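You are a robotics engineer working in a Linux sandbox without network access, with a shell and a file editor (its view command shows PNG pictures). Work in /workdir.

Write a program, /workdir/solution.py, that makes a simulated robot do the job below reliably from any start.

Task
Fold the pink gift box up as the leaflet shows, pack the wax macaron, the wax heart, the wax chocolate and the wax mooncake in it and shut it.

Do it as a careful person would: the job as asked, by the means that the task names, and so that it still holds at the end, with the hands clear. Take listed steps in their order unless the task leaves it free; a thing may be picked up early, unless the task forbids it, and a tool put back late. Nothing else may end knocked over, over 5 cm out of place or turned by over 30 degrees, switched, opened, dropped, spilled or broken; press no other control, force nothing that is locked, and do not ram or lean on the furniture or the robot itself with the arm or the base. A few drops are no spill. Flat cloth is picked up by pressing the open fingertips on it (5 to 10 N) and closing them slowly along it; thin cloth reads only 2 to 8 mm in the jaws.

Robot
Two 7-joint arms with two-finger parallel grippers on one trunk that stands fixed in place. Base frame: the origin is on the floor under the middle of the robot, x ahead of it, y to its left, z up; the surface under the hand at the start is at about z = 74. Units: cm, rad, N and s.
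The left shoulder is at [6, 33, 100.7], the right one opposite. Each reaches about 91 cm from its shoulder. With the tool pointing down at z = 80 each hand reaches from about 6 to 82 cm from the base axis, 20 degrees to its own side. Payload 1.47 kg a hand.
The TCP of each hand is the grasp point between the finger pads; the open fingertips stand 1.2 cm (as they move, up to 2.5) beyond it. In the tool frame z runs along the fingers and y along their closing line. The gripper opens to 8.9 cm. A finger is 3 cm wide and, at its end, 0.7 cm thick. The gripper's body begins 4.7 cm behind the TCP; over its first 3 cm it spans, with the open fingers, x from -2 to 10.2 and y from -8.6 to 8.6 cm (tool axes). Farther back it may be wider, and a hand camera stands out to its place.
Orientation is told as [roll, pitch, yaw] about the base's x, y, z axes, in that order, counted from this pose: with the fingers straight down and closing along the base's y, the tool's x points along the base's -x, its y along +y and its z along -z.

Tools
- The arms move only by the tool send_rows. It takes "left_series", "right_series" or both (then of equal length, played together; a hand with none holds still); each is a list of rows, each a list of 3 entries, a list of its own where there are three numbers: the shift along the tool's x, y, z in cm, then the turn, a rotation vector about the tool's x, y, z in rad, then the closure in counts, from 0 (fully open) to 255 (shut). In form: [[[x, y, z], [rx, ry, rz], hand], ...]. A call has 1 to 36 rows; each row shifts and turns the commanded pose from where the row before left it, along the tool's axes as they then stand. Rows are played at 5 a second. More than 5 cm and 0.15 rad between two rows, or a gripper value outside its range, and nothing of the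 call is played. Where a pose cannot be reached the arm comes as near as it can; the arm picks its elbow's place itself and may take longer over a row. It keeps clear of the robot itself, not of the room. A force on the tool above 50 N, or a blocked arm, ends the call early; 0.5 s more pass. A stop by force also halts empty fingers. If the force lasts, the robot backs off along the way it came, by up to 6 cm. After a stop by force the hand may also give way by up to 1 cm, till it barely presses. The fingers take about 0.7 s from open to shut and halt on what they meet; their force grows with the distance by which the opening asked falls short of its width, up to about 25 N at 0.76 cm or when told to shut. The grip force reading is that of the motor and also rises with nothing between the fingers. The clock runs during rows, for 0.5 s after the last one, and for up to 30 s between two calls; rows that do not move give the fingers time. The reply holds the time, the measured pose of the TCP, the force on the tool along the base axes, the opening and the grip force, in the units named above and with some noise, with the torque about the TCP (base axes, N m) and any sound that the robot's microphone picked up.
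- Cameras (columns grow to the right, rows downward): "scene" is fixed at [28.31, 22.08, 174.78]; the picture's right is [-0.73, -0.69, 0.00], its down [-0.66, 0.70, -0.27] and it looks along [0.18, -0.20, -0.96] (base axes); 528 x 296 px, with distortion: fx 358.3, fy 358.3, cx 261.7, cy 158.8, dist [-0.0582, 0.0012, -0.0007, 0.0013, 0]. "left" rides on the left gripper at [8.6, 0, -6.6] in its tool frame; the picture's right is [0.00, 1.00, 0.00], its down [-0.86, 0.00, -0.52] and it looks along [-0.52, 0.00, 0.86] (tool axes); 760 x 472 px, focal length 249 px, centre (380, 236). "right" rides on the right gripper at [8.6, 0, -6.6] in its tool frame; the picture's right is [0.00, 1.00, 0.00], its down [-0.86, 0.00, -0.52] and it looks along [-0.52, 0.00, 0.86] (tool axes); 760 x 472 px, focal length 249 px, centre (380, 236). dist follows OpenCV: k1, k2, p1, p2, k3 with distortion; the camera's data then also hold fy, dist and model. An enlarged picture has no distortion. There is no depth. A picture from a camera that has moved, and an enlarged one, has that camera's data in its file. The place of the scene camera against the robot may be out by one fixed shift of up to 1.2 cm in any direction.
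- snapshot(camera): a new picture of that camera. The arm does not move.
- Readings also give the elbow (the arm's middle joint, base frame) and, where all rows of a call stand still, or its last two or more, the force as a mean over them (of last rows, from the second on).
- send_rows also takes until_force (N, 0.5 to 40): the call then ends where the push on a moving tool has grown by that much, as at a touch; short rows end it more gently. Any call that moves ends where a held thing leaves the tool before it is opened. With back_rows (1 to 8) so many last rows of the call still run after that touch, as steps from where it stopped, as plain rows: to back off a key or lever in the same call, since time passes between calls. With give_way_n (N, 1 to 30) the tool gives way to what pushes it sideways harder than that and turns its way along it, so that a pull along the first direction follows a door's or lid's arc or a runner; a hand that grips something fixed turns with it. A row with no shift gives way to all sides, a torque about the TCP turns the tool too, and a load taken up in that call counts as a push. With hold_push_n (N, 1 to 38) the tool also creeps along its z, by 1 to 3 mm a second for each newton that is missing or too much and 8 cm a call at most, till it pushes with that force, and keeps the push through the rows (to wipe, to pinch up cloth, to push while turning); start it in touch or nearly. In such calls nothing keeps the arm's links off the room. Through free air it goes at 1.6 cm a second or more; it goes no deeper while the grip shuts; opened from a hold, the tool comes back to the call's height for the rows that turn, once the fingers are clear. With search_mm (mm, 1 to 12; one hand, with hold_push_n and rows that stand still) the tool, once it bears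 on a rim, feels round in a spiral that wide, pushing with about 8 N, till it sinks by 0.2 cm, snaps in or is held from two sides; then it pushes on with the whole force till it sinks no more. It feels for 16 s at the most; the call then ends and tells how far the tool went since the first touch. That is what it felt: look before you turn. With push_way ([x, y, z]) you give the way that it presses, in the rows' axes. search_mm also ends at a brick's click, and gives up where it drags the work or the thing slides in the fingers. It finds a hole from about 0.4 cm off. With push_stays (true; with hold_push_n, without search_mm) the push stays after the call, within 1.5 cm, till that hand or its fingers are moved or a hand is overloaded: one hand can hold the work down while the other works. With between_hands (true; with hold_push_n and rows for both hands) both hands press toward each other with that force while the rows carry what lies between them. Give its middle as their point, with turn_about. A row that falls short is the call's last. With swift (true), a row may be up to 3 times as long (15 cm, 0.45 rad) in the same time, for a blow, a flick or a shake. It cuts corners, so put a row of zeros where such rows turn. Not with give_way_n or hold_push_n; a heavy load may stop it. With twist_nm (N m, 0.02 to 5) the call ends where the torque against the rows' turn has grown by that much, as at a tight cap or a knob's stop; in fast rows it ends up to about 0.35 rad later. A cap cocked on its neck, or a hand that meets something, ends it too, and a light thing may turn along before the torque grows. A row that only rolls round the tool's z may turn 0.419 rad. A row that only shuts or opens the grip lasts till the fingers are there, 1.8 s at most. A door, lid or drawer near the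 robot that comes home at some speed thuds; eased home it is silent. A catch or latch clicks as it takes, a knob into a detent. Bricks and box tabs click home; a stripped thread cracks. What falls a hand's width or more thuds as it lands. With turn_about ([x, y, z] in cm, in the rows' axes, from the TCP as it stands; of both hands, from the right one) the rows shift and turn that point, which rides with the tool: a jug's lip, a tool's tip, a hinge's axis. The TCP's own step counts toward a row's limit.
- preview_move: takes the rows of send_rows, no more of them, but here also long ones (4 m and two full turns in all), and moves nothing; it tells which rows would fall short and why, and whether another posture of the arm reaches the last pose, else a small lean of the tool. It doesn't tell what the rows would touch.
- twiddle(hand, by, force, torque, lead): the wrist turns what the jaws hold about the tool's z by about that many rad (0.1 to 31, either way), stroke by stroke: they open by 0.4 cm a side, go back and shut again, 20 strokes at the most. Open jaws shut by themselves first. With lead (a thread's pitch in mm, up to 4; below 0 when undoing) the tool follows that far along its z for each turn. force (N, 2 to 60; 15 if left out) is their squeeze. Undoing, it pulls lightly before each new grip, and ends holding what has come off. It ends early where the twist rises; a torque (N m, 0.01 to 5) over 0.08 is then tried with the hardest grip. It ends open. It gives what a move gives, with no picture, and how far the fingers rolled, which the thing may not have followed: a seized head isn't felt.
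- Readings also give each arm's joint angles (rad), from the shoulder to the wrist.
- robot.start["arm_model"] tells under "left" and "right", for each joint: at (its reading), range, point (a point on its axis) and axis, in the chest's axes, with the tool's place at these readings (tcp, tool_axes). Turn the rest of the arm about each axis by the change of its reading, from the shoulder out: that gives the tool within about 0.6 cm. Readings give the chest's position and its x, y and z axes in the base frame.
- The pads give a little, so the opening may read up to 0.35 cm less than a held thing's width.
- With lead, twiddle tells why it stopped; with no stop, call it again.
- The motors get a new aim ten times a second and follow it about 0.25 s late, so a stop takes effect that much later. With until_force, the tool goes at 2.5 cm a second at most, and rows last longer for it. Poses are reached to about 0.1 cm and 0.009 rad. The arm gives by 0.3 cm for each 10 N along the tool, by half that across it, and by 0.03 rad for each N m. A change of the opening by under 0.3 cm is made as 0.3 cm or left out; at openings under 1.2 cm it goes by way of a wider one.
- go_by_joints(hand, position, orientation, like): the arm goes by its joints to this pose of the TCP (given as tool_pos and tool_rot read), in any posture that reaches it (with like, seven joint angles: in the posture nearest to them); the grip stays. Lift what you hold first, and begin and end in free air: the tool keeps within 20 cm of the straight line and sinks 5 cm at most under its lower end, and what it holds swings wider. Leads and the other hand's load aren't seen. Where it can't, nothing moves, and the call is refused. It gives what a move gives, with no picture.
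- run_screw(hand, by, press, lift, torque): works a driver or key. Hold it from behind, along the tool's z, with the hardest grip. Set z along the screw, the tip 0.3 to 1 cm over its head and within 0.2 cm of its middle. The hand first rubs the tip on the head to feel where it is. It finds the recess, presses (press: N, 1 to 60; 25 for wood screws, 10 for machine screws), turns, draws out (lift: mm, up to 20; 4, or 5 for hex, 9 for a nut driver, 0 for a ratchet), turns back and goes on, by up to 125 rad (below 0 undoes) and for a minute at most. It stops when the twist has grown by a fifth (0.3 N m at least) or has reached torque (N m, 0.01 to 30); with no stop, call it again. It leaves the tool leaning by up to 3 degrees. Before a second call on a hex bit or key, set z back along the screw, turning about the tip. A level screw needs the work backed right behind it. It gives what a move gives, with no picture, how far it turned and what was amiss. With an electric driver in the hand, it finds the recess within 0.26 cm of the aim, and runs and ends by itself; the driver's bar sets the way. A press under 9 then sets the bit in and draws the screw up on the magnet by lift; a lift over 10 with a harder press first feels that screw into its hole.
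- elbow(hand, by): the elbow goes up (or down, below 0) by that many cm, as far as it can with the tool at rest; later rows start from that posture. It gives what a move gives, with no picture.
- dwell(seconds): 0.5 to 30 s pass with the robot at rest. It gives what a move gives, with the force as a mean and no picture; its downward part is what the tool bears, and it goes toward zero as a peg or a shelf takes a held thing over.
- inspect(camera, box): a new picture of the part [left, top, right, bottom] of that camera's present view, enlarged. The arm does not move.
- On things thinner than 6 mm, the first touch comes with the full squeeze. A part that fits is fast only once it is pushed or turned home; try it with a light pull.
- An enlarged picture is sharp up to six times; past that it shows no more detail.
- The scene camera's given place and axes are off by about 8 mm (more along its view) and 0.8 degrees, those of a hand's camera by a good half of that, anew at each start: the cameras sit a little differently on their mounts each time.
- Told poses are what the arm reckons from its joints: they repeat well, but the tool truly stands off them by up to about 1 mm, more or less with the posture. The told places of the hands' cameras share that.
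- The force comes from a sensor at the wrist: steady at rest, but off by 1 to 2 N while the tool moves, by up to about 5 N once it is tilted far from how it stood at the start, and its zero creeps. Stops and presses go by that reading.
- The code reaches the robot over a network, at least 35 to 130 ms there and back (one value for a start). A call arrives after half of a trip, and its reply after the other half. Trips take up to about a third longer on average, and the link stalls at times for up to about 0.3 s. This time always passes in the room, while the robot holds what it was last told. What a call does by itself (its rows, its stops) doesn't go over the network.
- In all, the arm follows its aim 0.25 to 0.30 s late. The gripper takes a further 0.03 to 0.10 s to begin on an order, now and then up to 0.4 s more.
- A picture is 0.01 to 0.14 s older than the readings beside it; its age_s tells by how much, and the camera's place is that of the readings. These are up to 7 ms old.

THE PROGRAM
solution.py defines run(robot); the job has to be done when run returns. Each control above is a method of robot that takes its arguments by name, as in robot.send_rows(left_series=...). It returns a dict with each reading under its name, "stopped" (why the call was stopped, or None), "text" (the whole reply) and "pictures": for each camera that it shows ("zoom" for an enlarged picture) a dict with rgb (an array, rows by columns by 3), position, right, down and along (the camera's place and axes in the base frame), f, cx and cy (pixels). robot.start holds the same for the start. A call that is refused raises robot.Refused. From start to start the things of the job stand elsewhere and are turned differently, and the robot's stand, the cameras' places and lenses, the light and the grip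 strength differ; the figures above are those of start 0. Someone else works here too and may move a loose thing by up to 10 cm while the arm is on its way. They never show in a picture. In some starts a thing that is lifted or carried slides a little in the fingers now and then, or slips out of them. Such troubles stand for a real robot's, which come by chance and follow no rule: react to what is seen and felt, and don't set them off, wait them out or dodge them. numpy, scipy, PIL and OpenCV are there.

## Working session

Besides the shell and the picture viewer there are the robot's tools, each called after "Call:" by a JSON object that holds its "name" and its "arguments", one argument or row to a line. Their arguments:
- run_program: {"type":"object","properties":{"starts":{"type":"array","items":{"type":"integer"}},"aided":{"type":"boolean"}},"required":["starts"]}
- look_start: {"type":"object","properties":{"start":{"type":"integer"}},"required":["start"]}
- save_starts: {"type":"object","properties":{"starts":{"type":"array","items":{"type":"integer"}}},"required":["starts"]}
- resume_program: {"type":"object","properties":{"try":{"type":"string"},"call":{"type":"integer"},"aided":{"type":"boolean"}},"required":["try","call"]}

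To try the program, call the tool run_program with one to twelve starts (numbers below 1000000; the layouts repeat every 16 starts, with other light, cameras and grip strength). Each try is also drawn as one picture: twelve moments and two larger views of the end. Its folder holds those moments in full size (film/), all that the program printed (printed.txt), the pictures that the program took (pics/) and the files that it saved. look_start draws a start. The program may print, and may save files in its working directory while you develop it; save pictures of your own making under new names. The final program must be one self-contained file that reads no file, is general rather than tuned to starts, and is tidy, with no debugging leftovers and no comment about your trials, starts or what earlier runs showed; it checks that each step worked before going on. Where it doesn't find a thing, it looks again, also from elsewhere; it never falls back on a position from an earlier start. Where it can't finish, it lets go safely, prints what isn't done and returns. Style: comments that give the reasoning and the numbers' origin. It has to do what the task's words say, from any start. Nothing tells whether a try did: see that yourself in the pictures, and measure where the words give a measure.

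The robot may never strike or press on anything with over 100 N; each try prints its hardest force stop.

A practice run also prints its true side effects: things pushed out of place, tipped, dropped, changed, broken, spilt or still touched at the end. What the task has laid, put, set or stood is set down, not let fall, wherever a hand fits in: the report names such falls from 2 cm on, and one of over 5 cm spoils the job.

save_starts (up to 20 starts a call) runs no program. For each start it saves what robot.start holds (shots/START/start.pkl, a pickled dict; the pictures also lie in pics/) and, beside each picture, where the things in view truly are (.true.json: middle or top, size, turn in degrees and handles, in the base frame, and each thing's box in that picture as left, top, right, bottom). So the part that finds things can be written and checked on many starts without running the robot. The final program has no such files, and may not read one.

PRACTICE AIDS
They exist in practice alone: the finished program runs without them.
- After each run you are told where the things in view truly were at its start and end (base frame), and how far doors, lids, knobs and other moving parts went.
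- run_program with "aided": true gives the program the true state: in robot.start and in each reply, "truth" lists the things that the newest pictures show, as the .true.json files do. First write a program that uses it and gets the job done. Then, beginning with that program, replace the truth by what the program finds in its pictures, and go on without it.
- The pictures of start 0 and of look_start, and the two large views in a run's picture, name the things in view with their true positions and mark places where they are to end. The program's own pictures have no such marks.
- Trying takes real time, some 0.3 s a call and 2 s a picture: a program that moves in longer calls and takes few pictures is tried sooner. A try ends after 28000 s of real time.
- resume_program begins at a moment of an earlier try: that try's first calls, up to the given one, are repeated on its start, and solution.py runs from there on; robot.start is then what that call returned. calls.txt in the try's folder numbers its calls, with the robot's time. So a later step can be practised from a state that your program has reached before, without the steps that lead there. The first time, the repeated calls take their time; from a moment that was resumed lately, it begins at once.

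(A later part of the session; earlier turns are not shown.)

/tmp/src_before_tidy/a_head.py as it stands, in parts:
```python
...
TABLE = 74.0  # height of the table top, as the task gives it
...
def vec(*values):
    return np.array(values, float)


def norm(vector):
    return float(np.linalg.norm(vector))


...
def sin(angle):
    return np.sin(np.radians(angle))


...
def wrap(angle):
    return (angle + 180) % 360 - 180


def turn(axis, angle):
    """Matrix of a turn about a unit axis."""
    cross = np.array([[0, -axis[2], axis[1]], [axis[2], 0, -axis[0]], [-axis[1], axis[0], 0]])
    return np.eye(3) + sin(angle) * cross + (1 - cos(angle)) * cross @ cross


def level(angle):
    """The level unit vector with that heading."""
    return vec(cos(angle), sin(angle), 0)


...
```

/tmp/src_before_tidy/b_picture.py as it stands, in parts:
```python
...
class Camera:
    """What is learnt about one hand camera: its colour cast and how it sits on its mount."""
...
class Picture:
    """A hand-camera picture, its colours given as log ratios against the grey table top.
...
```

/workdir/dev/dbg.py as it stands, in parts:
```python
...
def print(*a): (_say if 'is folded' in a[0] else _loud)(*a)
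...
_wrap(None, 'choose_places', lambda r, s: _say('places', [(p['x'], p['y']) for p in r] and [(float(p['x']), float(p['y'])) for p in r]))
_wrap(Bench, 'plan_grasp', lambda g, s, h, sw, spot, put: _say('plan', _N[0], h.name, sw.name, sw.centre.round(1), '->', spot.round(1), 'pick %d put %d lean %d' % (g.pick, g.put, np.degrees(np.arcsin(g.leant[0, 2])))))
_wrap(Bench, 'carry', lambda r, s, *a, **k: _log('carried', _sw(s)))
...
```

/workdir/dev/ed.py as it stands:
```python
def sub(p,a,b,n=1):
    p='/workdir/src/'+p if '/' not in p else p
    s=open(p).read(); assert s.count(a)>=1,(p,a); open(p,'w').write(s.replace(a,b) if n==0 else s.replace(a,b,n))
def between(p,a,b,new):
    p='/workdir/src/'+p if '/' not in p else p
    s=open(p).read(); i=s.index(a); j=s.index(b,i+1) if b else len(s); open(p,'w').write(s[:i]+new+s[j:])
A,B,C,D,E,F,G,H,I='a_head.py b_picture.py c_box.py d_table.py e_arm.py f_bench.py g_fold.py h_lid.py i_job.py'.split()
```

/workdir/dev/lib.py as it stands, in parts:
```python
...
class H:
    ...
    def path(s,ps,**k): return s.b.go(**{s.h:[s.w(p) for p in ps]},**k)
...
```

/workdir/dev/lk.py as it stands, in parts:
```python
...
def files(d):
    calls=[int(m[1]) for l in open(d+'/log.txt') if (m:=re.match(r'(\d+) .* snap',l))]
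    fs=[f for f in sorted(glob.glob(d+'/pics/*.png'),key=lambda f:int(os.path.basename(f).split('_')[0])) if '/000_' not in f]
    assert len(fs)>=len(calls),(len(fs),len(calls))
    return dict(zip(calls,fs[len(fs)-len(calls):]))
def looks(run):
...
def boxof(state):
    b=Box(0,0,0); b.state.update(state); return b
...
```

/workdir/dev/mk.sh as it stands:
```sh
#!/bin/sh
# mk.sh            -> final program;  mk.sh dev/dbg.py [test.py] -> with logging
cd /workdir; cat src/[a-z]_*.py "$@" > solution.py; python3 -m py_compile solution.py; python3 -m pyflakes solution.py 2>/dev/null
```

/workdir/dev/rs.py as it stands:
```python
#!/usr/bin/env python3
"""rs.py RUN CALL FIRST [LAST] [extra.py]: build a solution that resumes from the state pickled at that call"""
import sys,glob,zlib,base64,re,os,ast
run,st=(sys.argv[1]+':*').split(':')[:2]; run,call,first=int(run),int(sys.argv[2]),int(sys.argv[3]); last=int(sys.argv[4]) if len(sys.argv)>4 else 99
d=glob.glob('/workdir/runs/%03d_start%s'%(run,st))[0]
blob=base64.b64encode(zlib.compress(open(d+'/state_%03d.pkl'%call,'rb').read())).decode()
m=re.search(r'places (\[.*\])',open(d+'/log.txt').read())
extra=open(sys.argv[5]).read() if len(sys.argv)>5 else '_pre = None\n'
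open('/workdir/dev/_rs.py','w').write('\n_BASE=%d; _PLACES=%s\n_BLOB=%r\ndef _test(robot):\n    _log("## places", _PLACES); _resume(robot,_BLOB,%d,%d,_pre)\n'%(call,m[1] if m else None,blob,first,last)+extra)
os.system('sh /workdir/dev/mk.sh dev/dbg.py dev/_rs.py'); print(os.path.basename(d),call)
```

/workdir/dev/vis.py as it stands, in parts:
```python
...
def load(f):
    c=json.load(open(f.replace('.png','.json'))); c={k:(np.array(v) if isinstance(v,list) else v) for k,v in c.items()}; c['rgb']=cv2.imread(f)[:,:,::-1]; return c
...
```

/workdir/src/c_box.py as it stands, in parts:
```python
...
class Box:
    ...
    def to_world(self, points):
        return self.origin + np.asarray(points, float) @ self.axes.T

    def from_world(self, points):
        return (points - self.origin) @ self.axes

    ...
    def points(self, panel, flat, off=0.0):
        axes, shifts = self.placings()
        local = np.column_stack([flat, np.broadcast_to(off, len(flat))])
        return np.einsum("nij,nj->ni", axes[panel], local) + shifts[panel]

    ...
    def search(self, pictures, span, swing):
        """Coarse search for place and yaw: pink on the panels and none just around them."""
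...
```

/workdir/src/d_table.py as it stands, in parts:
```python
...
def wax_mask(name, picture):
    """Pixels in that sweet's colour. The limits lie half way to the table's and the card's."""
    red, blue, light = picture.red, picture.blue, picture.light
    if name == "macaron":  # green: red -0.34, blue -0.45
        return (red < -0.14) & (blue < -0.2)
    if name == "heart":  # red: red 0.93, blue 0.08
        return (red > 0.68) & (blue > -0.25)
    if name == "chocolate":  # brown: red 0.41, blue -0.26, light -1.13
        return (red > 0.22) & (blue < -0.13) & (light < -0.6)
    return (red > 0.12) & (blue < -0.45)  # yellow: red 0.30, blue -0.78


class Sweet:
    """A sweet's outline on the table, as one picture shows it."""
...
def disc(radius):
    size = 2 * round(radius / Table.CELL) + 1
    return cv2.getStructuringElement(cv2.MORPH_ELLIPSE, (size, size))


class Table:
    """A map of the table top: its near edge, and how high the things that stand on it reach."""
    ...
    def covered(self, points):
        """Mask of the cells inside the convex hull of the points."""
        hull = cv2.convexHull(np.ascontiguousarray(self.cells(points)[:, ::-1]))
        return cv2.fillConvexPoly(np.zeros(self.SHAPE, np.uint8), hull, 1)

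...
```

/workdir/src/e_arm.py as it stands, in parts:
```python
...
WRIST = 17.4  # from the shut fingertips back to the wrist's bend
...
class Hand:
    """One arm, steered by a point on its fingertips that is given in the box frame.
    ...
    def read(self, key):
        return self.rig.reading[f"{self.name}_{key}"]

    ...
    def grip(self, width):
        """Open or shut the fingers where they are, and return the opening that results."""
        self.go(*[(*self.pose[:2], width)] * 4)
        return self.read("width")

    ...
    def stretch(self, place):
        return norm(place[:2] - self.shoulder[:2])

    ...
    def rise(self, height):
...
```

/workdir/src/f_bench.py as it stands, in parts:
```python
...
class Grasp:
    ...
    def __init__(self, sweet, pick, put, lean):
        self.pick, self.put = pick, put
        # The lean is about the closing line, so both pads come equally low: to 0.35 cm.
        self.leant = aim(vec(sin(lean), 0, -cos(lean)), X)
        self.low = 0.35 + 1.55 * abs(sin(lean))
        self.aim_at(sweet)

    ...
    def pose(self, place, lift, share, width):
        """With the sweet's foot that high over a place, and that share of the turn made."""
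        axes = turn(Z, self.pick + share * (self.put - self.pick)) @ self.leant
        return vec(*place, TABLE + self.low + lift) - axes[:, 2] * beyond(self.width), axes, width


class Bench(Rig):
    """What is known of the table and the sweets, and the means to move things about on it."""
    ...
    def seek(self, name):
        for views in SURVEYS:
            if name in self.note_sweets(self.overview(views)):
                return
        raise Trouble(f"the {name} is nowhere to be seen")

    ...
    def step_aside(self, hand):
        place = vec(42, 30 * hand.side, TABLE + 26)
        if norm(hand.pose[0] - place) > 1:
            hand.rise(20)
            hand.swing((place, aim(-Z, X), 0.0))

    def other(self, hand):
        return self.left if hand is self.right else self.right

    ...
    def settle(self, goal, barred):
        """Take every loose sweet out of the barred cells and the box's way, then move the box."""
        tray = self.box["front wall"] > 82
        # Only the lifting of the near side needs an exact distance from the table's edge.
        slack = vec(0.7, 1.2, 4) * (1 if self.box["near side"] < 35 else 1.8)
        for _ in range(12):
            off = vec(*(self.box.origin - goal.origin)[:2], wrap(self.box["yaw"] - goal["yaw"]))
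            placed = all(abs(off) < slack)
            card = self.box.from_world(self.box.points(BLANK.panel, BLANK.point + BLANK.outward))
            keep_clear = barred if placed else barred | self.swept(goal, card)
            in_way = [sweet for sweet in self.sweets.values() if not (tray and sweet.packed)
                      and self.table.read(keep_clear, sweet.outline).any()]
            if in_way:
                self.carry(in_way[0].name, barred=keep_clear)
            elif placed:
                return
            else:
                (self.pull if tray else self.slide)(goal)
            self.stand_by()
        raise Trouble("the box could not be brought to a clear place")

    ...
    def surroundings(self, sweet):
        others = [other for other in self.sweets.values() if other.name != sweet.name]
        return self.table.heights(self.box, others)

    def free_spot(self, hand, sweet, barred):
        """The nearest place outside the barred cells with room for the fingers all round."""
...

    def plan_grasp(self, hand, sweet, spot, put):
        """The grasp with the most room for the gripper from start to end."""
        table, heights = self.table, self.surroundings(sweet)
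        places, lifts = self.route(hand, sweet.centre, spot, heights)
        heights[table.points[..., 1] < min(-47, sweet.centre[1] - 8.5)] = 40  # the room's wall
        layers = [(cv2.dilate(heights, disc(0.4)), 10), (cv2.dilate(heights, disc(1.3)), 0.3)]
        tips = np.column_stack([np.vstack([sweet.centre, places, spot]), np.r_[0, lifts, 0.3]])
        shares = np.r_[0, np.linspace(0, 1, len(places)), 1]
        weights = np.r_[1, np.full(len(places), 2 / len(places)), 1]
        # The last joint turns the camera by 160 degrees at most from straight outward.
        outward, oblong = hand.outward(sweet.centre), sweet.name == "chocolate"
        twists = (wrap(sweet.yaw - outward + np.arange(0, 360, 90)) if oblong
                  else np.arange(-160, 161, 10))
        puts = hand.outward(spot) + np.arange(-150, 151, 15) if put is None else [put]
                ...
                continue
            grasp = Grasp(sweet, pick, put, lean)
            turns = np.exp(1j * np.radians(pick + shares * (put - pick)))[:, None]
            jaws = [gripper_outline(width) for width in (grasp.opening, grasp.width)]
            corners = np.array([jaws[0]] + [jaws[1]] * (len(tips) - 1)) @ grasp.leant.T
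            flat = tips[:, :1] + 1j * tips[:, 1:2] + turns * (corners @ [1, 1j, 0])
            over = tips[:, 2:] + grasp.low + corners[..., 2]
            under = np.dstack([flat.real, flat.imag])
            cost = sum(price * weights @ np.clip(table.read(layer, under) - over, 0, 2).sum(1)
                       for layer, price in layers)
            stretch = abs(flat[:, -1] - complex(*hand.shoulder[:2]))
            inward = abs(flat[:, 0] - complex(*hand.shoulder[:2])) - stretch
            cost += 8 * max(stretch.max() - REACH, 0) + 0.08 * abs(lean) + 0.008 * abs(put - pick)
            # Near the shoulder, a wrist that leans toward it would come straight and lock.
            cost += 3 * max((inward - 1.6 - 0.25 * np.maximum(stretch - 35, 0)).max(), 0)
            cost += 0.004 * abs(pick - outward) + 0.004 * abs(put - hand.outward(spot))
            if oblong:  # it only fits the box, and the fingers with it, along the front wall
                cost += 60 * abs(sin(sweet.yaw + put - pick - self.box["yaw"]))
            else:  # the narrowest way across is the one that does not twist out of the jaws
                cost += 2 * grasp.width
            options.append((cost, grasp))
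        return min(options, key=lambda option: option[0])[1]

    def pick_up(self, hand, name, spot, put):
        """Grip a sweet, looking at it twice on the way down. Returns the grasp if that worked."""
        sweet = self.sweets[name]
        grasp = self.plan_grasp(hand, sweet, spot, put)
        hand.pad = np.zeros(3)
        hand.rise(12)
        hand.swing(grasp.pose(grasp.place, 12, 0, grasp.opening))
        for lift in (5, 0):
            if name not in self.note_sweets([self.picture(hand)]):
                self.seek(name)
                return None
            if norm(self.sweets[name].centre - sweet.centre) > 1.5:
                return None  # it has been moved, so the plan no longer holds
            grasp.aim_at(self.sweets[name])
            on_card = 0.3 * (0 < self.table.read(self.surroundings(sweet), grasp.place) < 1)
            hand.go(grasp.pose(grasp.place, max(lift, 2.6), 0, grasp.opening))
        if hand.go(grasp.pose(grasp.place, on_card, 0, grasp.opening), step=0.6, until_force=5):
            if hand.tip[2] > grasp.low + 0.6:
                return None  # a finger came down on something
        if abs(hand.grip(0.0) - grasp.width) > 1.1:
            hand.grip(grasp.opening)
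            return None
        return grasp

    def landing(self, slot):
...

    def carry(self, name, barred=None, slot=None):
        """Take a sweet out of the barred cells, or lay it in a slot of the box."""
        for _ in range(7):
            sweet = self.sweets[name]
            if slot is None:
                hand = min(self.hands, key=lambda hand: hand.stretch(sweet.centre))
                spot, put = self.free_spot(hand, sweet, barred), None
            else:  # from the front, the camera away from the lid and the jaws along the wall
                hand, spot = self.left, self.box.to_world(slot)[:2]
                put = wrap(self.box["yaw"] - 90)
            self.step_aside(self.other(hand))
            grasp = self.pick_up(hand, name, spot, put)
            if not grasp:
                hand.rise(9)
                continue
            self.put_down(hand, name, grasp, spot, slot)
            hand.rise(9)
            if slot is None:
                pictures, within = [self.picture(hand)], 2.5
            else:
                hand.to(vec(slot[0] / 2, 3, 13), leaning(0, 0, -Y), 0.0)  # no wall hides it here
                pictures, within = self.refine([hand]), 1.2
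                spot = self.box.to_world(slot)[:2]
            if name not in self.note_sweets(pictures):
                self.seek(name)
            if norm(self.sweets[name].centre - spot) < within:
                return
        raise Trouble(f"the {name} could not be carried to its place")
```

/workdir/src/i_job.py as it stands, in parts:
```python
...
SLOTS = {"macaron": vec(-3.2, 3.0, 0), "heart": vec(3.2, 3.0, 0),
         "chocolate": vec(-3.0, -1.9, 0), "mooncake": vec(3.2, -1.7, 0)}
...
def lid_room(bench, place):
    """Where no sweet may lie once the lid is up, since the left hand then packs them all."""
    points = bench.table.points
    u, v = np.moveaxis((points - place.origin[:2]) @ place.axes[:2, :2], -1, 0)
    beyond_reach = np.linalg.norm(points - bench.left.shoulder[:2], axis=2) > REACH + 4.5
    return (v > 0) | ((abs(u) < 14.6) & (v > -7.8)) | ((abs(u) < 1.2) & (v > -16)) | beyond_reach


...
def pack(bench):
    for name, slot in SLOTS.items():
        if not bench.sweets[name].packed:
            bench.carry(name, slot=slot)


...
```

```bash
cd /workdir; grep '^##' runs/099_start63/log.txt | grep -v 'left the tool' | cut -c1-200 | head -32; grep '^carried' runs/099_start63/log.txt | tail -3
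```

```text
## survey edge 38.0 [ 51.02   0.94 187.94] mac[67.7 24.8][-0.1  0. ] hea[53.4 23. ][ 0.3 -0.1] cho[ 56.  -30.9][-0.   0.2] moo[ 66.2 -30.7][-0.1  0.2]
## places [(47.5, 0.0), (47.5, 0.0), (47.5, 1.0)]
## look 114 stand_by:972 s0.97 [47.34 -0.05  0.59] err [ 0.04  0.15 -0.41] fs84/80 fbe-6/-9 ffe-6/-9 ns87/86 nbe-14/-13 nfe-14/-13
## look 160 stand_by:972 s0.96 [47.12 -0.15  0.75] err [ 0.02  0.15 -0.25] fs78/78 ns82/82 fbe90/89 ffe88/88 nbe90/90 nfe89/89
## look 204 stand_by:972 s0.95 [46.93 -0.27  0.66] err [ 0.03  0.13 -0.34] fw47/47 wt14/14 iw0/1
## look 270 stand_by:972 s0.85 [46.89 -0.07  1.8 ] err [ 0.09  0.13 -0.2 ] fw88/89 wt89/90 iw90/89
## plan 272 right chocolate [ 56.  -31.1] -> [56.  12.4] pick -4 put -2 lean 0
## plan 295 right mooncake [ 66.3 -30.8] -> [65.6  4.4] pick 52 put 47 lean 12
## look 340 stand_by:972 s0.90 [46.77 -0.12  1.49] err [ 0.07  0.08 -0.51] bw45/45 lid1/1
## look 400 stand_by:972 s0.89 [47.03 -0.1   2.01] err [0.03 0.1  0.01] bw39/40 lid2/0 fw99/99 nw99/97 fla38/39
## plan 401 left macaron [68.  24.8] -> [50.3 -3. ] pick 92 put 92 lean 0
## plan 419 left heart [53.3 23. ] -> [44.  -3.2] pick 18 put 92 lean 0
## plan 436 left chocolate [56.3 12.4] -> [50.1  1.8] pick 86 put 91 lean 0
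## plan 442 left chocolate [57.8 11.8] -> [50.1  1.8] pick 85 put 91 lean 0
## plan 446 left chocolate [65.4  9. ] -> [50.1  1.8] pick 85 put 91 lean 0
## seek 460 chocolate
## plan 461 left chocolate [65.5  8.6] -> [50.1  1.8] pick 89 put 91 lean 0
## seek 476 chocolate
## plan 477 left chocolate [65.5  8.6] -> [50.1  1.8] pick 89 put 91 lean 0
## seek 492 chocolate
## plan 493 left chocolate [65.5  8.7] -> [50.1  1.8] pick 88 put 91 lean 0
## seek 508 chocolate
## plan 509 left chocolate [65.5  8.7] -> [50.1  1.8] pick 84 put 91 lean 0
## seek 524 chocolate
## Trying again, since the chocolate could not be carried to its place
## plan 529 left chocolate [65.6  8.8] -> [50.2  1.8] pick 85 put 91 lean 0
## seek 544 chocolate
## plan 545 left chocolate [65.5  8.7] -> [50.2  1.8] pick 88 put 91 lean 0
## seek 560 chocolate
## plan 561 left chocolate [65.4  8.6] -> [50.2  1.8] pick 87 put 91 lean 0
## seek 576 chocolate
## plan 577 left chocolate [65.5  8.6] -> [50.2  1.8] pick 84 put 91 lean 0
carried mac[67.9 25.4][0.1 0.6] hea[53.4 23.4][0.3 0.3] cho[56.2 12.6][0.1 0.3] moo[65.6  4.5][0.1 0.3]
carried mac[50.4 -3.2][ 0.1 -0.1] hea[53.3 23. ][ 0.2 -0.1] cho[56.1 12.2][ 0.  -0.1] moo[65.5  4.2][0. 0.]
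carried mac[50.5 -3.3][ 0.1 -0.2] hea[43.7 -3.9][0.2 0. ] cho[56.3 12.4][0.2 0.1] moo[65.5  4.2][ 0. -0.]
```

```bash
cd /workdir; sed -n '/^445 /,/^453 /p' runs/099_start63/log.txt | sed 's/| r \[[^|]*|/|/' | cut -c1-150; cat dev/pv.py; cat dev/rl.py | head -30; cat dev/ev.py | head -20
```

```text
445 779 swing:718<pick_up:1159 send | l [-11.06 -11.62  12.69] F[ 0.1 -0.2  0.4] w6.54/0 | ([47.2, -0.3], -178.0, 0) fw89 wt89 iw90 fla39 nfe90 fs89 f
446 picture:796<pick_up:1161 snapshot left
## plan 446 left chocolate [65.4  9. ] -> [50.1  1.8] pick 85 put 91 lean 0
447 780 swing:714<pick_up:1159 go_b | l [-18.62  -8.58  12.65] F[ 0.1 -0.3  0.3] w6.54/0 | ([47.2, -0.3], -178.0, 0) fw89 wt89 iw90 fla39 nw97 fs89 fw
448 picture:796<pick_up:1161 snapshot left
449 782 pick_up:1168<carry:1238 send | l [-18.55  -8.63   5.61] F[-0.5 -0.2  0. ] w6.54/0 | ([47.2, -0.3], -178.0, 0) fw89 wt89 iw90 fla39 nfe90 fs89 
450 picture:796<pick_up:1161 snapshot left
451 783 rise:708<spread:882 send | l [-18.54  -8.62  20.05] F[ 0.3 -0.3  0.7] w6.54/0 | ([47.2, -0.3], -178.0, 0) fw89 wt89 iw90 fla39 nw97 fs89 fbe89
452 789 swing:714<spread:883 go_b | l [  0.84 -19.25  22.06] F[ 0.5 -0.4  0.1] w6.54/0 | ([47.2, -0.3], -178.0, 0) fw89 wt89 iw90 fla39 nw97 nfe90 ffe
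453 790 swing:718<spread:883 send | l [  0.92 -19.24  21.61] F[ 0.5 -0.2  0.1] w0.00/16 | ([47.2, -0.3], -178.0, 0) fw89 wt89 iw90 fla39 nw97 nfe90 ff
import sys; sys.path.insert(0,'/workdir/dev')
from lk import *
run,st=sys.argv[1].split(':'); d=glob.glob('/workdir/runs/%03d_start%s'%(int(run),st))[0]; F=files(d)
grid([cv2.putText(np.clip(cv2.imread(F[int(n)])*1.2,0,255).astype(np.uint8),n,(4,20),0,.7,(0,0,255),2) for n in sys.argv[2].split(',')],2,float(sys.argv[3]) if len(sys.argv)>3 else .85)
import sys; sys.path.insert(0,'/workdir/dev')
from lk import *
exec(''.join(open(f).read() for f in sorted(glob.glob('/workdir/src/[e-i]_*.py'))))
def relook(l,scans):
    be=Bench.__new__(Bench); b=be.box=boxof(l['before']); P=l['P'](); t=time.time(); it=iter(P)
    be.picture=lambda h:next(it); be.note_sweets=lambda p:0
    try: be.look(l['hands'],scans)
    except Trouble as e: print(e,end=' ')
    sc=[n for c,_ in scans for n in c]
    print(l['n'],len(P),'s%.2f'%b.support(P),err(b,l),' '.join('%s%d/%d'%(ab(k),round(b[k]),round(l['truth'].get(MAP[k],{'now':-99})['now'])) for k in sc),'%.1fs'%(time.time()-t))
    return b,P
def scans_of(l):
    key=[n for c,_ in l['scans'] for n in c]
    if key==['back wall']: return [BACK_SCAN]
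    if 'near wing' in key: return STEPS[5].scans
    m=[s.scans for s in STEPS if [n for c,_ in s.scans for n in c]==key]
    return m[0] if key and m else ()
if __name__=='__main__':
  for run in sys.argv[1].split(','):
    ims=[]; sel=list(map(int,sys.argv[2].split(','))) if len(sys.argv)>2 else None
    for l in looks(run):
        if sel and l['n'] not in sel: continue
        b,P=relook(l,scans_of(l))
        if sel: ims+=[draw(b,p,f) for p,f in zip(P,l['files'])]
    if sel: grid(ims,2,.9)
from rl import *
from multiprocessing import Pool
def job(run):
    out=[]
    for l in looks(run):
        key=[n for c,_ in l['scans'] for n in c]
        if not key: continue
        scans=SIDE_SCANS if key==SIDES else [s.scans for s in STEPS if [n for c,_ in s.scans for n in c]==key][0]
        be=Bench.__new__(Bench); b=be.box=boxof(l['before']); P=l['P'](); it=iter(P); t=time.time()
        if key==SIDES:
            for k in EARS:
                if b[k]<0: b[k]=-16
        be.picture=lambda h:next(it); be.note_sweets=lambda p:0
        try: be.look(l['hands'],scans)
        except Trouble as e: out.append((run,l['n'],'FAIL')); continue
        d={k:b[k]-l['truth'][MAP[k]]['now'] for c,_ in scans for k in c if MAP[k] in l['truth']}
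        w=max(d,key=lambda k:abs(d[k])); e=err(b,l)
        if abs(d[w])>7 or abs(e[:2]).max()>.3 or b.support(P)<.8: out.append((run,l['n'],'s%.2f'%b.support(P),e.round(2),ab(w),round(b[w]),round(b[w]-d[w]),'%.0fs'%(time.time()-t)))
    return out
if __name__=='__main__':
```

```bash
cd /workdir; python3 dev/pv.py 99:63 448,450; cat dev/lk.py
```

```text
"""Offline access to the looks of a run."""
import sys,re,pickle,os
sys.path.insert(0,'/workdir/dev')
from t1 import *
from t3 import draw,grid
MAP={n:'pink gift box '+n.replace('near','right').replace('far','left').replace('wing','lid wing').replace('flap','lid flap') for n in NAMES[1:]}
ab=lambda n:''.join(w[0] for w in n.split()) if ' ' in n else n[:3]
def files(d):
    calls=[int(m[1]) for l in open(d+'/log.txt') if (m:=re.match(r'(\d+) .* snap',l))]
    fs=[f for f in sorted(glob.glob(d+'/pics/*.png'),key=lambda f:int(os.path.basename(f).split('_')[0])) if '/000_' not in f]
    assert len(fs)>=len(calls),(len(fs),len(calls))
    return dict(zip(calls,fs[len(fs)-len(calls):]))
def looks(run):
    run,st=(str(run)+':*').split(':')[:2]; d=glob.glob('/workdir/runs/%03d_start%s'%(int(run),st))[0]; F=files(d)
    for l in pickle.load(open(d+'/looks.pkl','rb')):
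        cams={}
        for k,(g,m) in l['cams'].items(): c=cams[k]=Camera(); c.grey=g; c.mount=m.copy()
        l['files']=[F[l['n']+1+i] for i in range(len(l['hands']))]
        assert all(h in f for h,f in zip(l['hands'],l['files']))
        l['P']=lambda l=l,cams=cams:[Picture(load(f),cams[h]) for h,f in zip(l['hands'],l['files'])]
        yield l
def boxof(state):
    b=Box(0,0,0); b.state.update(state); return b
def err(b,l):
    t=l['truth']['pink gift box']; return vec(b['x']-t['centre'][0],b['y']-t['centre'][1],wrap(b['yaw']-t['yaw']))
```

View /workdir/view/a.png

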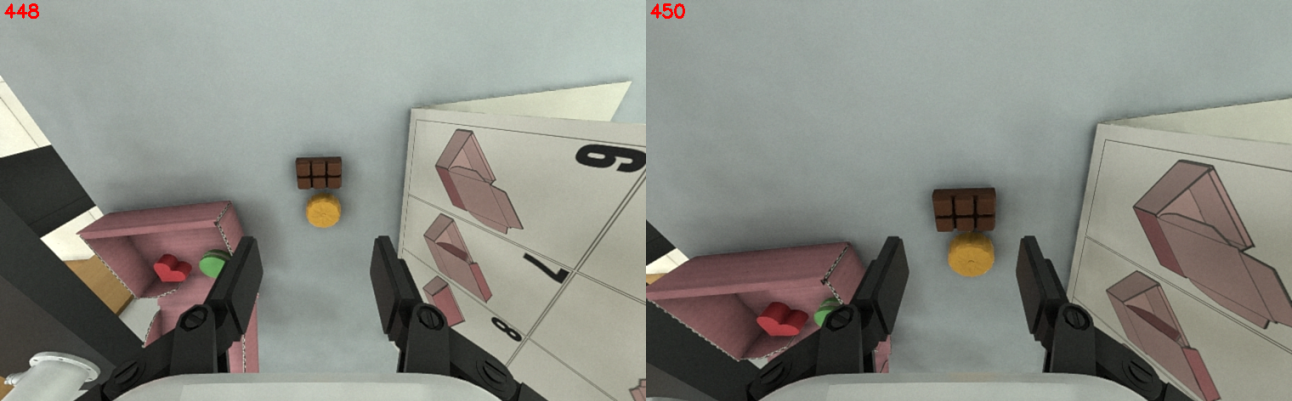

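```bash
cd /workdir; cat > dev/m1.py <<'EOF'
from lk import *
d=glob.glob('/workdir/runs/099_start63')[0]; F=files(d)
l=list(pickle.load(open(d+'/looks.pkl','rb')))[-1]
c=Camera(); c.grey,c.mount=l['cams']['left']
p=Picture(load(F[450]),c)
im=cv2.imread(F[450])[200:340,310:450]
out=[im]+[cv2.cvtColor(np.uint8(wax_mask(n,p))[200:340,310:450]*255,cv2.COLOR_GRAY2BGR) for n in ('chocolate','mooncake')]
cv2.imwrite('/workdir/view/a.png',cv2.resize(np.hstack(out),None,fx=3,fy=3,interpolation=0))
for r in range(222,325,4): print(r,'%.2f %.2f %.2f'%(p.red[r,385],p.blue[r,385],p.light[r,385]), end=' | ')
EOF
cd dev; python3 m1.py
```

```text
222 0.25 -0.16 -1.48 | 226 0.37 -0.27 -1.51 | 230 0.53 -0.34 -1.86 | 234 0.37 -0.32 -1.75 | 238 0.39 -0.23 -1.88 | 242 0.28 -0.20 -1.66 | 246 0.33 -0.26 -1.69 | 250 0.44 -0.32 -1.89 | 254 0.49 -0.44 -2.56 | 258 0.34 -0.24 -1.65 | 262 0.35 -0.18 -1.53 | 266 0.37 -0.23 -1.54 | 270 0.24 -0.19 -1.49 | 274 0.27 -0.56 -1.32 | 278 0.32 -0.78 -1.17 | 282 0.31 -0.81 -0.98 | 286 0.34 -0.79 -0.65 | 290 0.34 -0.80 -0.39 | 294 0.32 -0.81 -0.23 | 298 0.31 -0.85 -0.22 | 302 0.31 -0.79 -0.22 | 306 0.31 -0.78 -0.27 | 310 0.31 -0.78 -0.23 | 314 0.32 -0.79 -0.23 | 318 0.33 -0.76 -0.25 | 322 0.31 -0.75 -0.24 | 
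```

View /workdir/view/a.png

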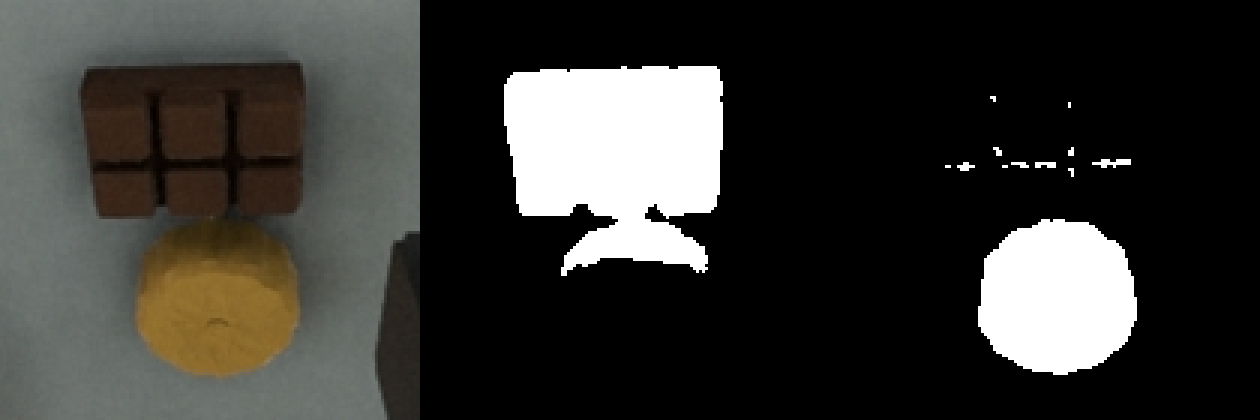

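```bash
cd /workdir; python3 - <<'EOF'
import sys; sys.path.insert(0,'/workdir/dev')
from ed import *
sub(D,'return (red > 0.22) & (blue < -0.13) & (light < -0.6)','return (red > 0.22) & (blue < -0.13) & (blue > -0.52) & (light < -0.6)')
sub(F,'''    def plan_grasp(self, hand, sweet, spot, put):
        """The grasp with the most room for the gripper from start to end."""''','''    def plan_grasp(self, hand, sweet, spot, put, failed):
        """The grasp with the most room from start to end, other than those that have failed."""''')
sub(F,'''            cost = sum(price * weights @ np.clip(table.read(layer, under) - over, 0, 2).sum(1)
                       for layer, price in layers)
''','''            hits, near = (np.clip(table.read(layer, under) - over, 0, 2).sum(1) for layer in layers)
            cost = weights @ (10 * hits + 0.3 * near)
''')
sub(F,'layers = [(cv2.dilate(heights, disc(0.4)), 10), (cv2.dilate(heights, disc(1.3)), 0.3)]','layers = [cv2.dilate(heights, disc(margin)) for margin in (0.4, 1.3)]')
sub(F,'''            if oblong:  # it only fits the box, and the fingers with it, along the front wall
                cost += 60 * abs(sin(sweet.yaw + put - pick - self.box["yaw"]))
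            else:  # the narrowest way across is the one that does not twist out of the jaws
                cost += 2 * grasp.width
''','''            cost += 5 * sum(abs(wrap(pick - other.pick)) < 35 for other in failed)
            # The chocolate only fits the box, and the fingers with it, along the front wall.
            askew = oblong * abs(sin(sweet.yaw + put - pick - self.box["yaw"]))
            # Of the others, the narrowest way across is the one that does not twist out.
            cost += 60 * askew if oblong else 2 * grasp.width
            grasp.cramped = hits[0] > 0.5 or askew > 0.5
''')
sub(F,'''        self.pick, self.put = pick, put
''','''        self.pick, self.put = pick, put
        self.cramped = False  # something is in the fingers' way, or forces a wrong grip on them
''')
sub(F,'''    def pick_up(self, hand, name, spot, put):
        """Grip a sweet, looking at it twice on the way down. Returns the grasp if that worked."""
        sweet = self.sweets[name]
        grasp = self.plan_grasp(hand, sweet, spot, put)
''','''    def pick_up(self, hand, name, grasp):
        """Grip a sweet, looking at it twice on the way down. Tells whether that worked."""
        sweet = self.sweets[name]
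''')
sub(F,'''                self.seek(name)
                return None
            if norm(self.sweets[name].centre - sweet.centre) > 1.5:
                return None  # it has''','''                self.seek(name)
                return False
            if norm(self.sweets[name].centre - sweet.centre) > 1.5:
                return False  # it has''')
sub(F,'return None  # a finger came down on something','return False  # a finger came down on something')
sub(F,'''            hand.grip(grasp.opening)
            return None
        return grasp
''','''            hand.grip(grasp.opening)
            return False
        return True
''')
sub(F,'''    def carry(self, name, barred=None, slot=None):
        """Take a sweet out of the barred cells, or lay it in a slot of the box."""
        for _ in range(7):
''','''    def carry(self, name, barred, slot=None):
        """Take a sweet out of the barred cells, or lay it in a slot of the box."""
        failed, freed = [], False
        for _ in range(8):
''')
sub(F,'''            self.step_aside(self.other(hand))
            grasp = self.pick_up(hand, name, spot, put)
            if not grasp:
                hand.rise(9)
                continue
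''','''            grasp = self.plan_grasp(hand, sweet, spot, put, failed)
            if slot is not None and grasp.cramped and not freed:
                self.carry(name, barred)  # by any grip, to where the right one has room
                freed = True
                continue
            self.step_aside(self.other(hand))
            if not self.pick_up(hand, name, grasp):
                if norm(self.sweets[name].centre - sweet.centre) < 1.5:
                    failed.append(grasp)
                hand.rise(9)
                continue
''')
sub(F,'self.carry(in_way[0].name, barred=keep_clear)','self.carry(in_way[0].name, keep_clear)')
sub(I,'bench.carry(name, slot=slot)','bench.carry(name, lid_room(bench, bench.box), slot)')
EOF
sed -i 's/lambda g, s, h, sw, spot, put: _say(/lambda g, s, h, sw, spot, put, failed: _say(/; s/np.degrees(np.arcsin(g.leant\[0, 2\])))))$/np.degrees(np.arcsin(g.leant[0, 2]))), "CRAMPED" * int(g.cramped)))/' dev/dbg.py; grep -n "plan_grasp" dev/dbg.py; ls dev/*.py; ls runs/099_start63/*.pkl | tr '\n' ' '
cat > dev/m2.py <<'EOF'
from lk import *
exec(''.join(open(f).read() for f in sorted(glob.glob('/workdir/src/[e-i]_*.py'))))
from multiprocessing import Pool
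def mk(path):
    st=pickle.load(open(path,'rb')); b=Bench.__new__(Bench); b.box=boxof(st['box'])
    b.sweets={k:Sweet(k,np.array(o)) for k,o in st['sweets'].items()}
    t=b.table=Table.__new__(Table); t.points=t.CORNER+t.CELL*np.moveaxis(np.indices(t.SHAPE),0,-1); t.edge=st['edge']; t.on_top=t.points[...,0]>t.edge+1; t.clutter=np.float32(st['clutter'])
    hs=[]
    for n,s in (('left',1),('right',-1)):
        h=Hand.__new__(Hand); h.rig,h.name,h.side,h.shoulder=b,n,s,vec(6,33*s,100.7); hs.append(h)
    b.hands=b.left,b.right=hs; return b
def job(d):
    log=open(d+'/log.txt').read(); n=[int(m[1]) for m in re.finditer(r'## look (\d+) .* nw\d+',log)][-1]
    b=mk(d+'/state_%03d.pkl'%n); out=[]
    for name,slot in SLOTS.items():
        sw=b.sweets[name]; g=b.plan_grasp(b.left,sw,b.box.to_world(slot)[:2],wrap(b.box['yaw']-90),[])
        if g.cramped: out.append(name)
        b.sweets[name]=Sweet(name,(sw.outline-sw.centre)@turn(Z,g.put-g.pick)[:2,:2].T+b.box.to_world(slot)[:2]); b.sweets[name].packed=True
    return os.path.basename(d),out
if __name__=='__main__':
    print([r for r in Pool(8).map(job,sorted(glob.glob('/workdir/runs/09[89]_*'))) if r[1]])
EOF
cd dev; time python3 m2.py
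```

```text
64:_wrap(Bench, 'plan_grasp', lambda g, s, h, sw, spot, put, failed: _say('plan', _N[0], h.name, sw.name, sw.centre.round(1), '->', spot.round(1), 'pick %d put %d lean %d' % (g.pick, g.put, np.degrees(np.arcsin(g.leant[0, 2]))), "CRAMPED" * int(g.cramped)))
dev/_rs.py
dev/col.py
dev/dbg.py
dev/e01.py
dev/e02.py
dev/e03.py
dev/e04.py
dev/e05.py
dev/e06.py
dev/e07.py
dev/e08.py
dev/e09.py
dev/e10.py
dev/e11.py
dev/e12.py
dev/e13.py
dev/e14.py
dev/e15.py
dev/e16.py
dev/e17.py
dev/e18.py
dev/e19.py
dev/e20.py
dev/ed.py
dev/ev.py
dev/kin.py
dev/lg.py
dev/lib.py
dev/lk.py
dev/m1.py
dev/maps.py
dev/pg.py
dev/pg2.py
dev/pg3.py
dev/pv.py
dev/rl.py
dev/rs.py
dev/s6.py
dev/s7.py
dev/sc.py
dev/steps.py
dev/t1.py
dev/t2.py
dev/t3.py
dev/t4.py
dev/t5.py
dev/t6.py
dev/t_slide.py
dev/vis.py
dev/x1.py
dev/x2.py
dev/x3.py
dev/x4.py
runs/099_start63/looks.pkl runs/099_start63/state_014.pkl runs/099_start63/state_026.pkl runs/099_start63/state_028.pkl runs/099_start63/state_032.pkl runs/099_start63/state_036.pkl runs/099_start63/state_114.pkl runs/099_start63/state_160.pkl runs/099_start63/state_204.pkl runs/099_start63/state_270.pkl runs/099_start63/state_293.pkl runs/099_start63/state_315.pkl runs/099_start63/state_340.pkl runs/099_start63/state_400.pkl runs/099_start63/state_528.pkl runs/099_start63/state_644.pkl runs/099_start63/state_760.pkl runs/099_start63/state_876.pkl []
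real	0m3.321s
user	0m6.219s
sys	0m0.104s
```

```bash
cd /workdir/dev; cat > m3.py <<'EOF'
from m2 import *
import collections
def moved(b,name,g,spot):
    sw=b.sweets[name]; b.sweets[name]=Sweet(name,(sw.outline-sw.centre)@turn(Z,g.put-g.pick)[:2,:2].T+spot)
def job(a):
    d,seed=a; rng=np.random.default_rng(seed)
    log=open(d+'/log.txt').read(); n=[int(m[1]) for m in re.finditer(r'## look (\d+) .* nw\d+',log)][-1]
    b=mk(d+'/state_%03d.pkl'%n); who=list(SLOTS)[rng.integers(4)]
    for name,slot in SLOTS.items():
        sw=b.sweets[name]; spot=b.box.to_world(slot)[:2]; put=wrap(b.box['yaw']-90)
        if name==who:
            H=cv2.dilate(b.surroundings(sw),disc(0.8))
            for _ in range(200):
                sh=rng.uniform(4,10)*level(rng.uniform(0,360))[:2]; s2=Sweet(name,sw.outline+sh)
                if not (b.table.covered(s2.outline)*(H>0.05)).any() and s2.centre[0]>b.table.edge+3: break
            sw=b.sweets[name]=s2
        g=b.plan_grasp(b.left,sw,spot,put,[]); res='ok'
        def over(h,g,p): 
            pl,ax,_=g.pose(p,0,0,0); return h.stretch(pl-(WRIST-2.43)*ax[:,2])
        if name==who:
            if over(b.left,g,sw.centre)>71: res='far'
            if g.cramped:
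                h=min(b.hands,key=lambda h:h.stretch(sw.centre)); sp=b.free_spot(h,sw,lid_room(b,b.box)); g1=b.plan_grasp(h,sw,sp,None,[])
                moved(b,name,g1,sp); g=b.plan_grasp(b.left,b.sweets[name],spot,put,[])
                res='freed'+' STILL1'*int(g1.cramped)+' STILL2'*int(g.cramped)+' FAR'*int(over(h,g1,sw.centre)>71)
            return res,os.path.basename(d),seed,name,b.box.from_world(vec(*sw.centre,TABLE)).round(1)[:2].tolist()
        moved(b,name,g,spot); b.sweets[name].packed=True
if __name__=='__main__':
    R=Pool(8).map(job,[(d,i*100+k) for i,d in enumerate(sorted(glob.glob('/workdir/runs/09[89]_*'))) for k in range(14)])
    print(collections.Counter(r[0] for r in R))
    for r in R:
        if r[0] not in('ok','freed'): print(r)
EOF
time python3 m3.py
```

```text
Counter({'ok': 328, 'freed': 8})
real	0m26.182s
user	0m50.788s
sys	0m0.862s
```

```bash
cd /workdir; cat > dev/x5.py <<'EOF'
_pre=None
_pg=Bench.plan_grasp; _once=[0]
def _pg2(s,h,sw,spot,put,failed):
    g=_pg(s,h,sw,spot,put,failed)
    if sw.name=='mooncake' and not _once[0]: _once[0]=1; g.cramped=True
    return g
Bench.plan_grasp=_pg2
EOF
python3 dev/rs.py 99:63 528 7 8 dev/x5.py
```

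```text
099_start63 528
```

Call:
{"name": "resume_program", "arguments": {
  "try": "099_start63",
  "call": 528,
  "aided": true
}}

```text
start 63: the program ran to its end; ended at 1075 s after 114 calls; force stops 0; side effects: none; picture: runs/100_start63/film.png
truly, at the start (base frame, cm): pink gift box middle [50.9, 0.7, 74.1], turned -172.0 degrees; wax macaron middle [67.8, 24.8, 75.0], turned -24.0 degrees; pink gift box inside top [50.9, 0.6, 74.3], turned -172.0 degrees; wax heart middle [53.1, 23.1, 74.9], turned -122.0 degrees; wax chocolate middle [56.0, -31.1, 74.8], turned -4.0 degrees; wax mooncake middle [66.3, -30.9, 74.9], turned 6.0 degrees; core pin middle [47.0, 30.5, 77.3], turned -90.0 degrees; pink gift box inner wall middle [49.2, 13.0, 74.1], turned to 0.0 degrees (shut 90.0, open 0.0); core pin middle [47.0, 34.5, 77.3], turned -90.0 degrees; pink gift box wall top middle [49.5, 10.8, 74.1], turned to -0.0 degrees (shut 90.0, open 0.0); pink gift box right front ear middle [40.3, 7.3, 74.1], turned to -0.0 degrees (shut 90.0, open 0.0); pink gift box front wall middle [49.8, 8.5, 74.1], turned to -0.0 degrees (shut 90.0, open 0.0); pink gift box right lid wing middle [44.6, -15.8, 74.1], turned to 0.0 degrees (shut 90.0, open 0.0); core pin middle [47.0, 38.5, 77.3], turned -90.0 degrees; pink gift box right back ear middle [42.5, -8.3, 74.1], turned to 0.0 degrees (shut 90.0, open 0.0); pink gift box lid flap middle [54.0, -21.2, 74.1], turned to 0.0 degrees (shut 90.0, open 0.0)
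truly, at the end (base frame, cm): pink gift box middle [46.8, 1.5, 74.1], turned -177.0 degrees; pink gift box inside top [46.8, 1.3, 74.3], turned -177.0 degrees; pink gift box wall top middle [46.5, 7.1, 78.0], turned to 91.0 degrees (shut 90.0, open 0.0); pink gift box lid flap middle [46.6, 6.3, 76.5], turned to 84.0 degrees (shut 90.0, open 0.0); pink gift box front wall middle [46.5, 7.4, 76.1], turned to 89.3 degrees (shut 90.0, open 0.0); pink gift box inner wall middle [46.6, 6.7, 76.1], turned to 89.6 degrees (shut 90.0, open 0.0); pink gift box left front ear middle [51.8, 7.3, 76.1], turned to 89.5 degrees (shut 90.0, open 0.0); pink gift box lid middle [46.8, 0.8, 78.0], turned to 93.4 degrees (shut 90.0, open 0.0); pink gift box back wall middle [47.1, -4.5, 76.1], turned to 86.8 degrees (shut 90.0, open 0.0); pink gift box left back ear middle [52.5, -3.9, 76.1], turned to 89.2 degrees (shut 90.0, open 0.0); pink gift box left lid wing middle [53.8, 1.3, 76.6], turned to 98.4 degrees (shut 90.0, open 0.0); pink gift box left side middle [54.5, 1.8, 76.1], turned to 89.2 degrees (shut 90.0, open 0.0); pink gift box right lid wing middle [39.8, 0.7, 76.6], turned to 96.7 degrees (shut 90.0, open 0.0); pink gift box right side middle [39.1, 1.1, 76.1], turned to 89.2 degrees (shut 90.0, open 0.0); core pin middle [47.0, 30.5, 77.3], turned -90.0 degrees; core pin middle [47.0, 34.5, 77.3], turned -90.0 degrees
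truly, parts that move: pink gift box inner wall turns from 90 (shut) to 0 (open) degrees: 0 at the start, 0 to 108.3 on the way, 89.6 at the end; pink gift box wall top turns from 90 (shut) to 0 (open) degrees: -0 at the start, -0.3 to 98.6 on the way, 91 at the end; pink gift box right front ear turns from 90 (shut) to 0 (open) degrees: -0 at the start, -27.9 to 153.8 on the way, 89.5 at the end; pink gift box front wall turns from 90 (shut) to 0 (open) degrees: -0 at the start, -0.1 to 90.8 on the way, 89.3 at the end; pink gift box right lid wing turns from 90 (shut) to 0 (open) degrees: 0 at the start, 0 to 162.5 on the way, 96.7 at the end; pink gift box right back ear turns from 90 (shut) to 0 (open) degrees: 0 at the start, -27.9 to 154.4 on the way, 89.2 at the end; pink gift box lid flap turns from 90 (shut) to 0 (open) degrees: 0 at the start, -7.8 to 102.4 on the way, 84 at the end; pink gift box left front ear turns from 90 (shut) to 0 (open) degrees: -0 at the start, -21.5 to 151.9 on the way, 89.5 at the end
642 end calls 642 clock 1075.2 real 123
```

```bash
cd /workdir; grep '^##\|^carried' runs/100_start63/log.txt | cut -c1-200; for s in 61 62 64 65 66 67 68 69 70 71 72; do echo "== $s $(grep -c '^## plan' runs/099_start$s/log.txt) $(grep -c '^## look' runs/099_start$s/log.txt) $(grep -c 'drag_up.*send' runs/099_start$s/log.txt)"; grep '^##' runs/099_start$s/log.txt | grep -v 'left the tool' | grep -v '^## \(look\|plan\|survey\|places\|end\|The box\)' | cut -c1-200; done
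```

```text
## places [(47.5, 0.0), (47.5, 0.0), (47.5, 1.0)]
## plan 528 left chocolate [65.6  8.8] -> [50.2  1.8] pick 85 put 91 lean 0 
carried mac[50.4 -3.4][ 0.  -0.2] hea[43.6 -3.9][ 0. -0.] cho[50.1  1.7][-0.  -0.1] moo[65.5  4.2][-0. -0.]
## plan 546 left mooncake [65.5  4.2] -> [43.9  1.4] pick 74 put 91 lean -24 
## plan 546 left mooncake [65.5  4.2] -> [65.6  4. ] pick -55 put -55 lean 0 
carried mac[50.4 -3.4][ 0.  -0.2] hea[43.4 -3.6][-0.2  0.3] cho[50.1  1.7][-0.  -0.1] moo[65.7  4.1][ 0.2 -0.1]
## plan 559 left mooncake [65.7  4.1] -> [43.9  1.4] pick 74 put 91 lean -24 
carried mac[50.5 -3.3][ 0.1 -0.1] hea[43.7 -3.9][0.1 0. ] cho[50.1  1.7][ 0.  -0.1] moo[44.   1.2][-0.  -0.1]
##   ! 602 step:1695<shut_lid:1706 stopped in row 1 (right hand): the held thing left the tool; the commanded pose is now the measured one
##   ! 606 step:1695<shut_lid:1707 stopped in row 1 (right hand): the held thing left the tool; the commanded pose is now the measured one
##   ! 614 shut_lid:1708<_resume:1960 stopped in row 2 (right hand): the held thing left the tool; the commanded pose is now the measured one
## look 642 stand_by:973<_resume:1960 s0.80 [46.95  1.57  2.53] err [ 0.15  0.07 -0.47] bw85/87 lid94/93 fla83/84
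## end calls 642 clock 1075.2 real 123
== 61 6 7 38
== 62 7 7 39
== 64 7 7 39
== 65 7 7 38
== 66 7 7 37
== 67 10 7 40
== 68 6 7 39
== 69 7 8 40
== 70 6 7 49
== 71 6 7 41
== 72 10 7 40
```

```bash
cd /workdir; sed -n '/^470 /,/^486 /p' runs/098_start53/log.txt | sed 's/| r \[[^|]*|/|/; s/fw8.*//' | cut -c1-170; python3 - <<'EOF'
import glob,re
# jumps of the true box between consecutive pictures that no hand contact explains
for d in sorted(glob.glob('/workdir/runs/09[689]_*')):
    prev=None
    for l in open(d+'/log.txt'):
        m=re.search(r'^(\d+) \d+ (\S+).*\(\[([-\d.]+), ([-\d.]+)\], ([-\d.]+)',l)
        if not m: continue
        p=(float(m[3]),float(m[4]))
        if prev and max(abs(p[0]-prev[0]),abs(p[1]-prev[1]))>1.3 and not re.search('slide|pull',m[2]): print(d[-11:],m[1],m[2],prev,p)
        prev=p
EOF
```

```text
470 810 pick_up:1168<carry:1238 send | l [  1.62 -20.5    3.24] F[ 0.2  0.5 -0.2] w5.48/0 | ([47.6, -0.4], -178.0, 0) 
471 811 pick_up:1169<carry:1238 send | l [  1.59 -20.5    0.59] F[-0.   0.1 -0.3] w5.48/0 | ([47.6, -0.4], -178.0, 0) 
472 813 grip:652<pick_up:1172 send | l [  1.58 -20.51   0.32] F[-0.1  0.2 -0.3] w3.67/28 | ([47.6, -0.4], -178.0, 0) 
473 820 bring:1190<put_down:1211 send | l [3.12 3.06 5.93] F[ 0.6 -1.8  6.4] w3.63/27 | ([48.6, -8.2], -164.0, 0) fw91 wt89 iw90 bw40 ns89 nbe88 nfe90 fs89 fbe88 ffe90
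474 picture:796<look:926 snapshot left
look 474 bring:1192<put_down:1211 s0.81 [48.56 -8.31 15.81] err [-0.04 -0.11 -0.19] 
475 827 bring:1190<put_down:1214 send | l [ -4.65 -28.2    3.76] F[ 0.2  0.5 -0.6] w3.63/27 | ([48.6, -8.2], -164.0, 0) 
476 829 bring:1200<put_down:1214 send | l [ -4.69 -28.12   1.87] F[-0.3  0.3  0.1] w3.63/27 | ([48.6, -8.2], -164.0, 0) 
477 831 grip:652<put_down:1219 send | l [ -4.69 -28.12   1.93] F[-0.4  0.3 -0.2] w4.51/0 | ([48.6, -8.2], -164.0, 0) 
## Trying again, since the heart's place is not as it was
478 832 grip:652<let_go:1826 send | l [ -4.69 -28.12   2.23] F[-0.4  0.3 -0.2] w6.05/0 | ([48.6, -8.2], -164.0, 0) 
479 834 let_go:1830 send | l [ -4.66 -28.15   8.23] F[-0.4  0.5 -0.5] w6.05/0 | ([48.6, -8.2], -164.0, 0) wt89 fla37 nw98 ffe90
480 835 swing:714<travel:724 go_b | l [ -4.69 -28.16   8.21] F[-0.4  0.5 -0.2] w6.05/0 | ([48.6, -8.2], -164.0, 0) fla37 nw98 fw97
481 836 rise:708<hover:965 send | l [ -4.69 -28.17  14.02] F[-0.4  0.2 -0.6] w6.05/0 | ([48.6, -8.2], -164.0, 0) bw40 fla37 nw98 fw97
482 841 swing:714<travel:724 go_b | l [ 0.05 -4.1  16.27] F[-0.1  0.2 -0.4] w6.05/0 | ([48.6, -8.2], -164.0, 0) 
483 842 swing:718<travel:724 send | l [ 0.03 -3.96 15.95] F[-0.2  0.3 -0.4] w0.00/21 | ([48.6, -8.2], -164.0, 0) 
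484 picture:796<look:926 snapshot left
485 picture:796<look:926 snapshot right
look 485 stand_by:972 s0.89 [48.57 -8.19 15.83] err [-0.03  0.01 -0.17] 
486 843 swing:714<step_aside:982 go_b | l [ 0.03 -3.85 16.01] F[-0.4  0.2 -0.3] w0.00/21 | ([48.6, -8.2], -164.0, 0) 
098_start53 473 bring:1190<put_down:1211 (47.6, -0.4) (48.6, -8.2)
```

```bash
cd /workdir; sh dev/mk.sh dev/dbg.py
```

```text
(no output)
```

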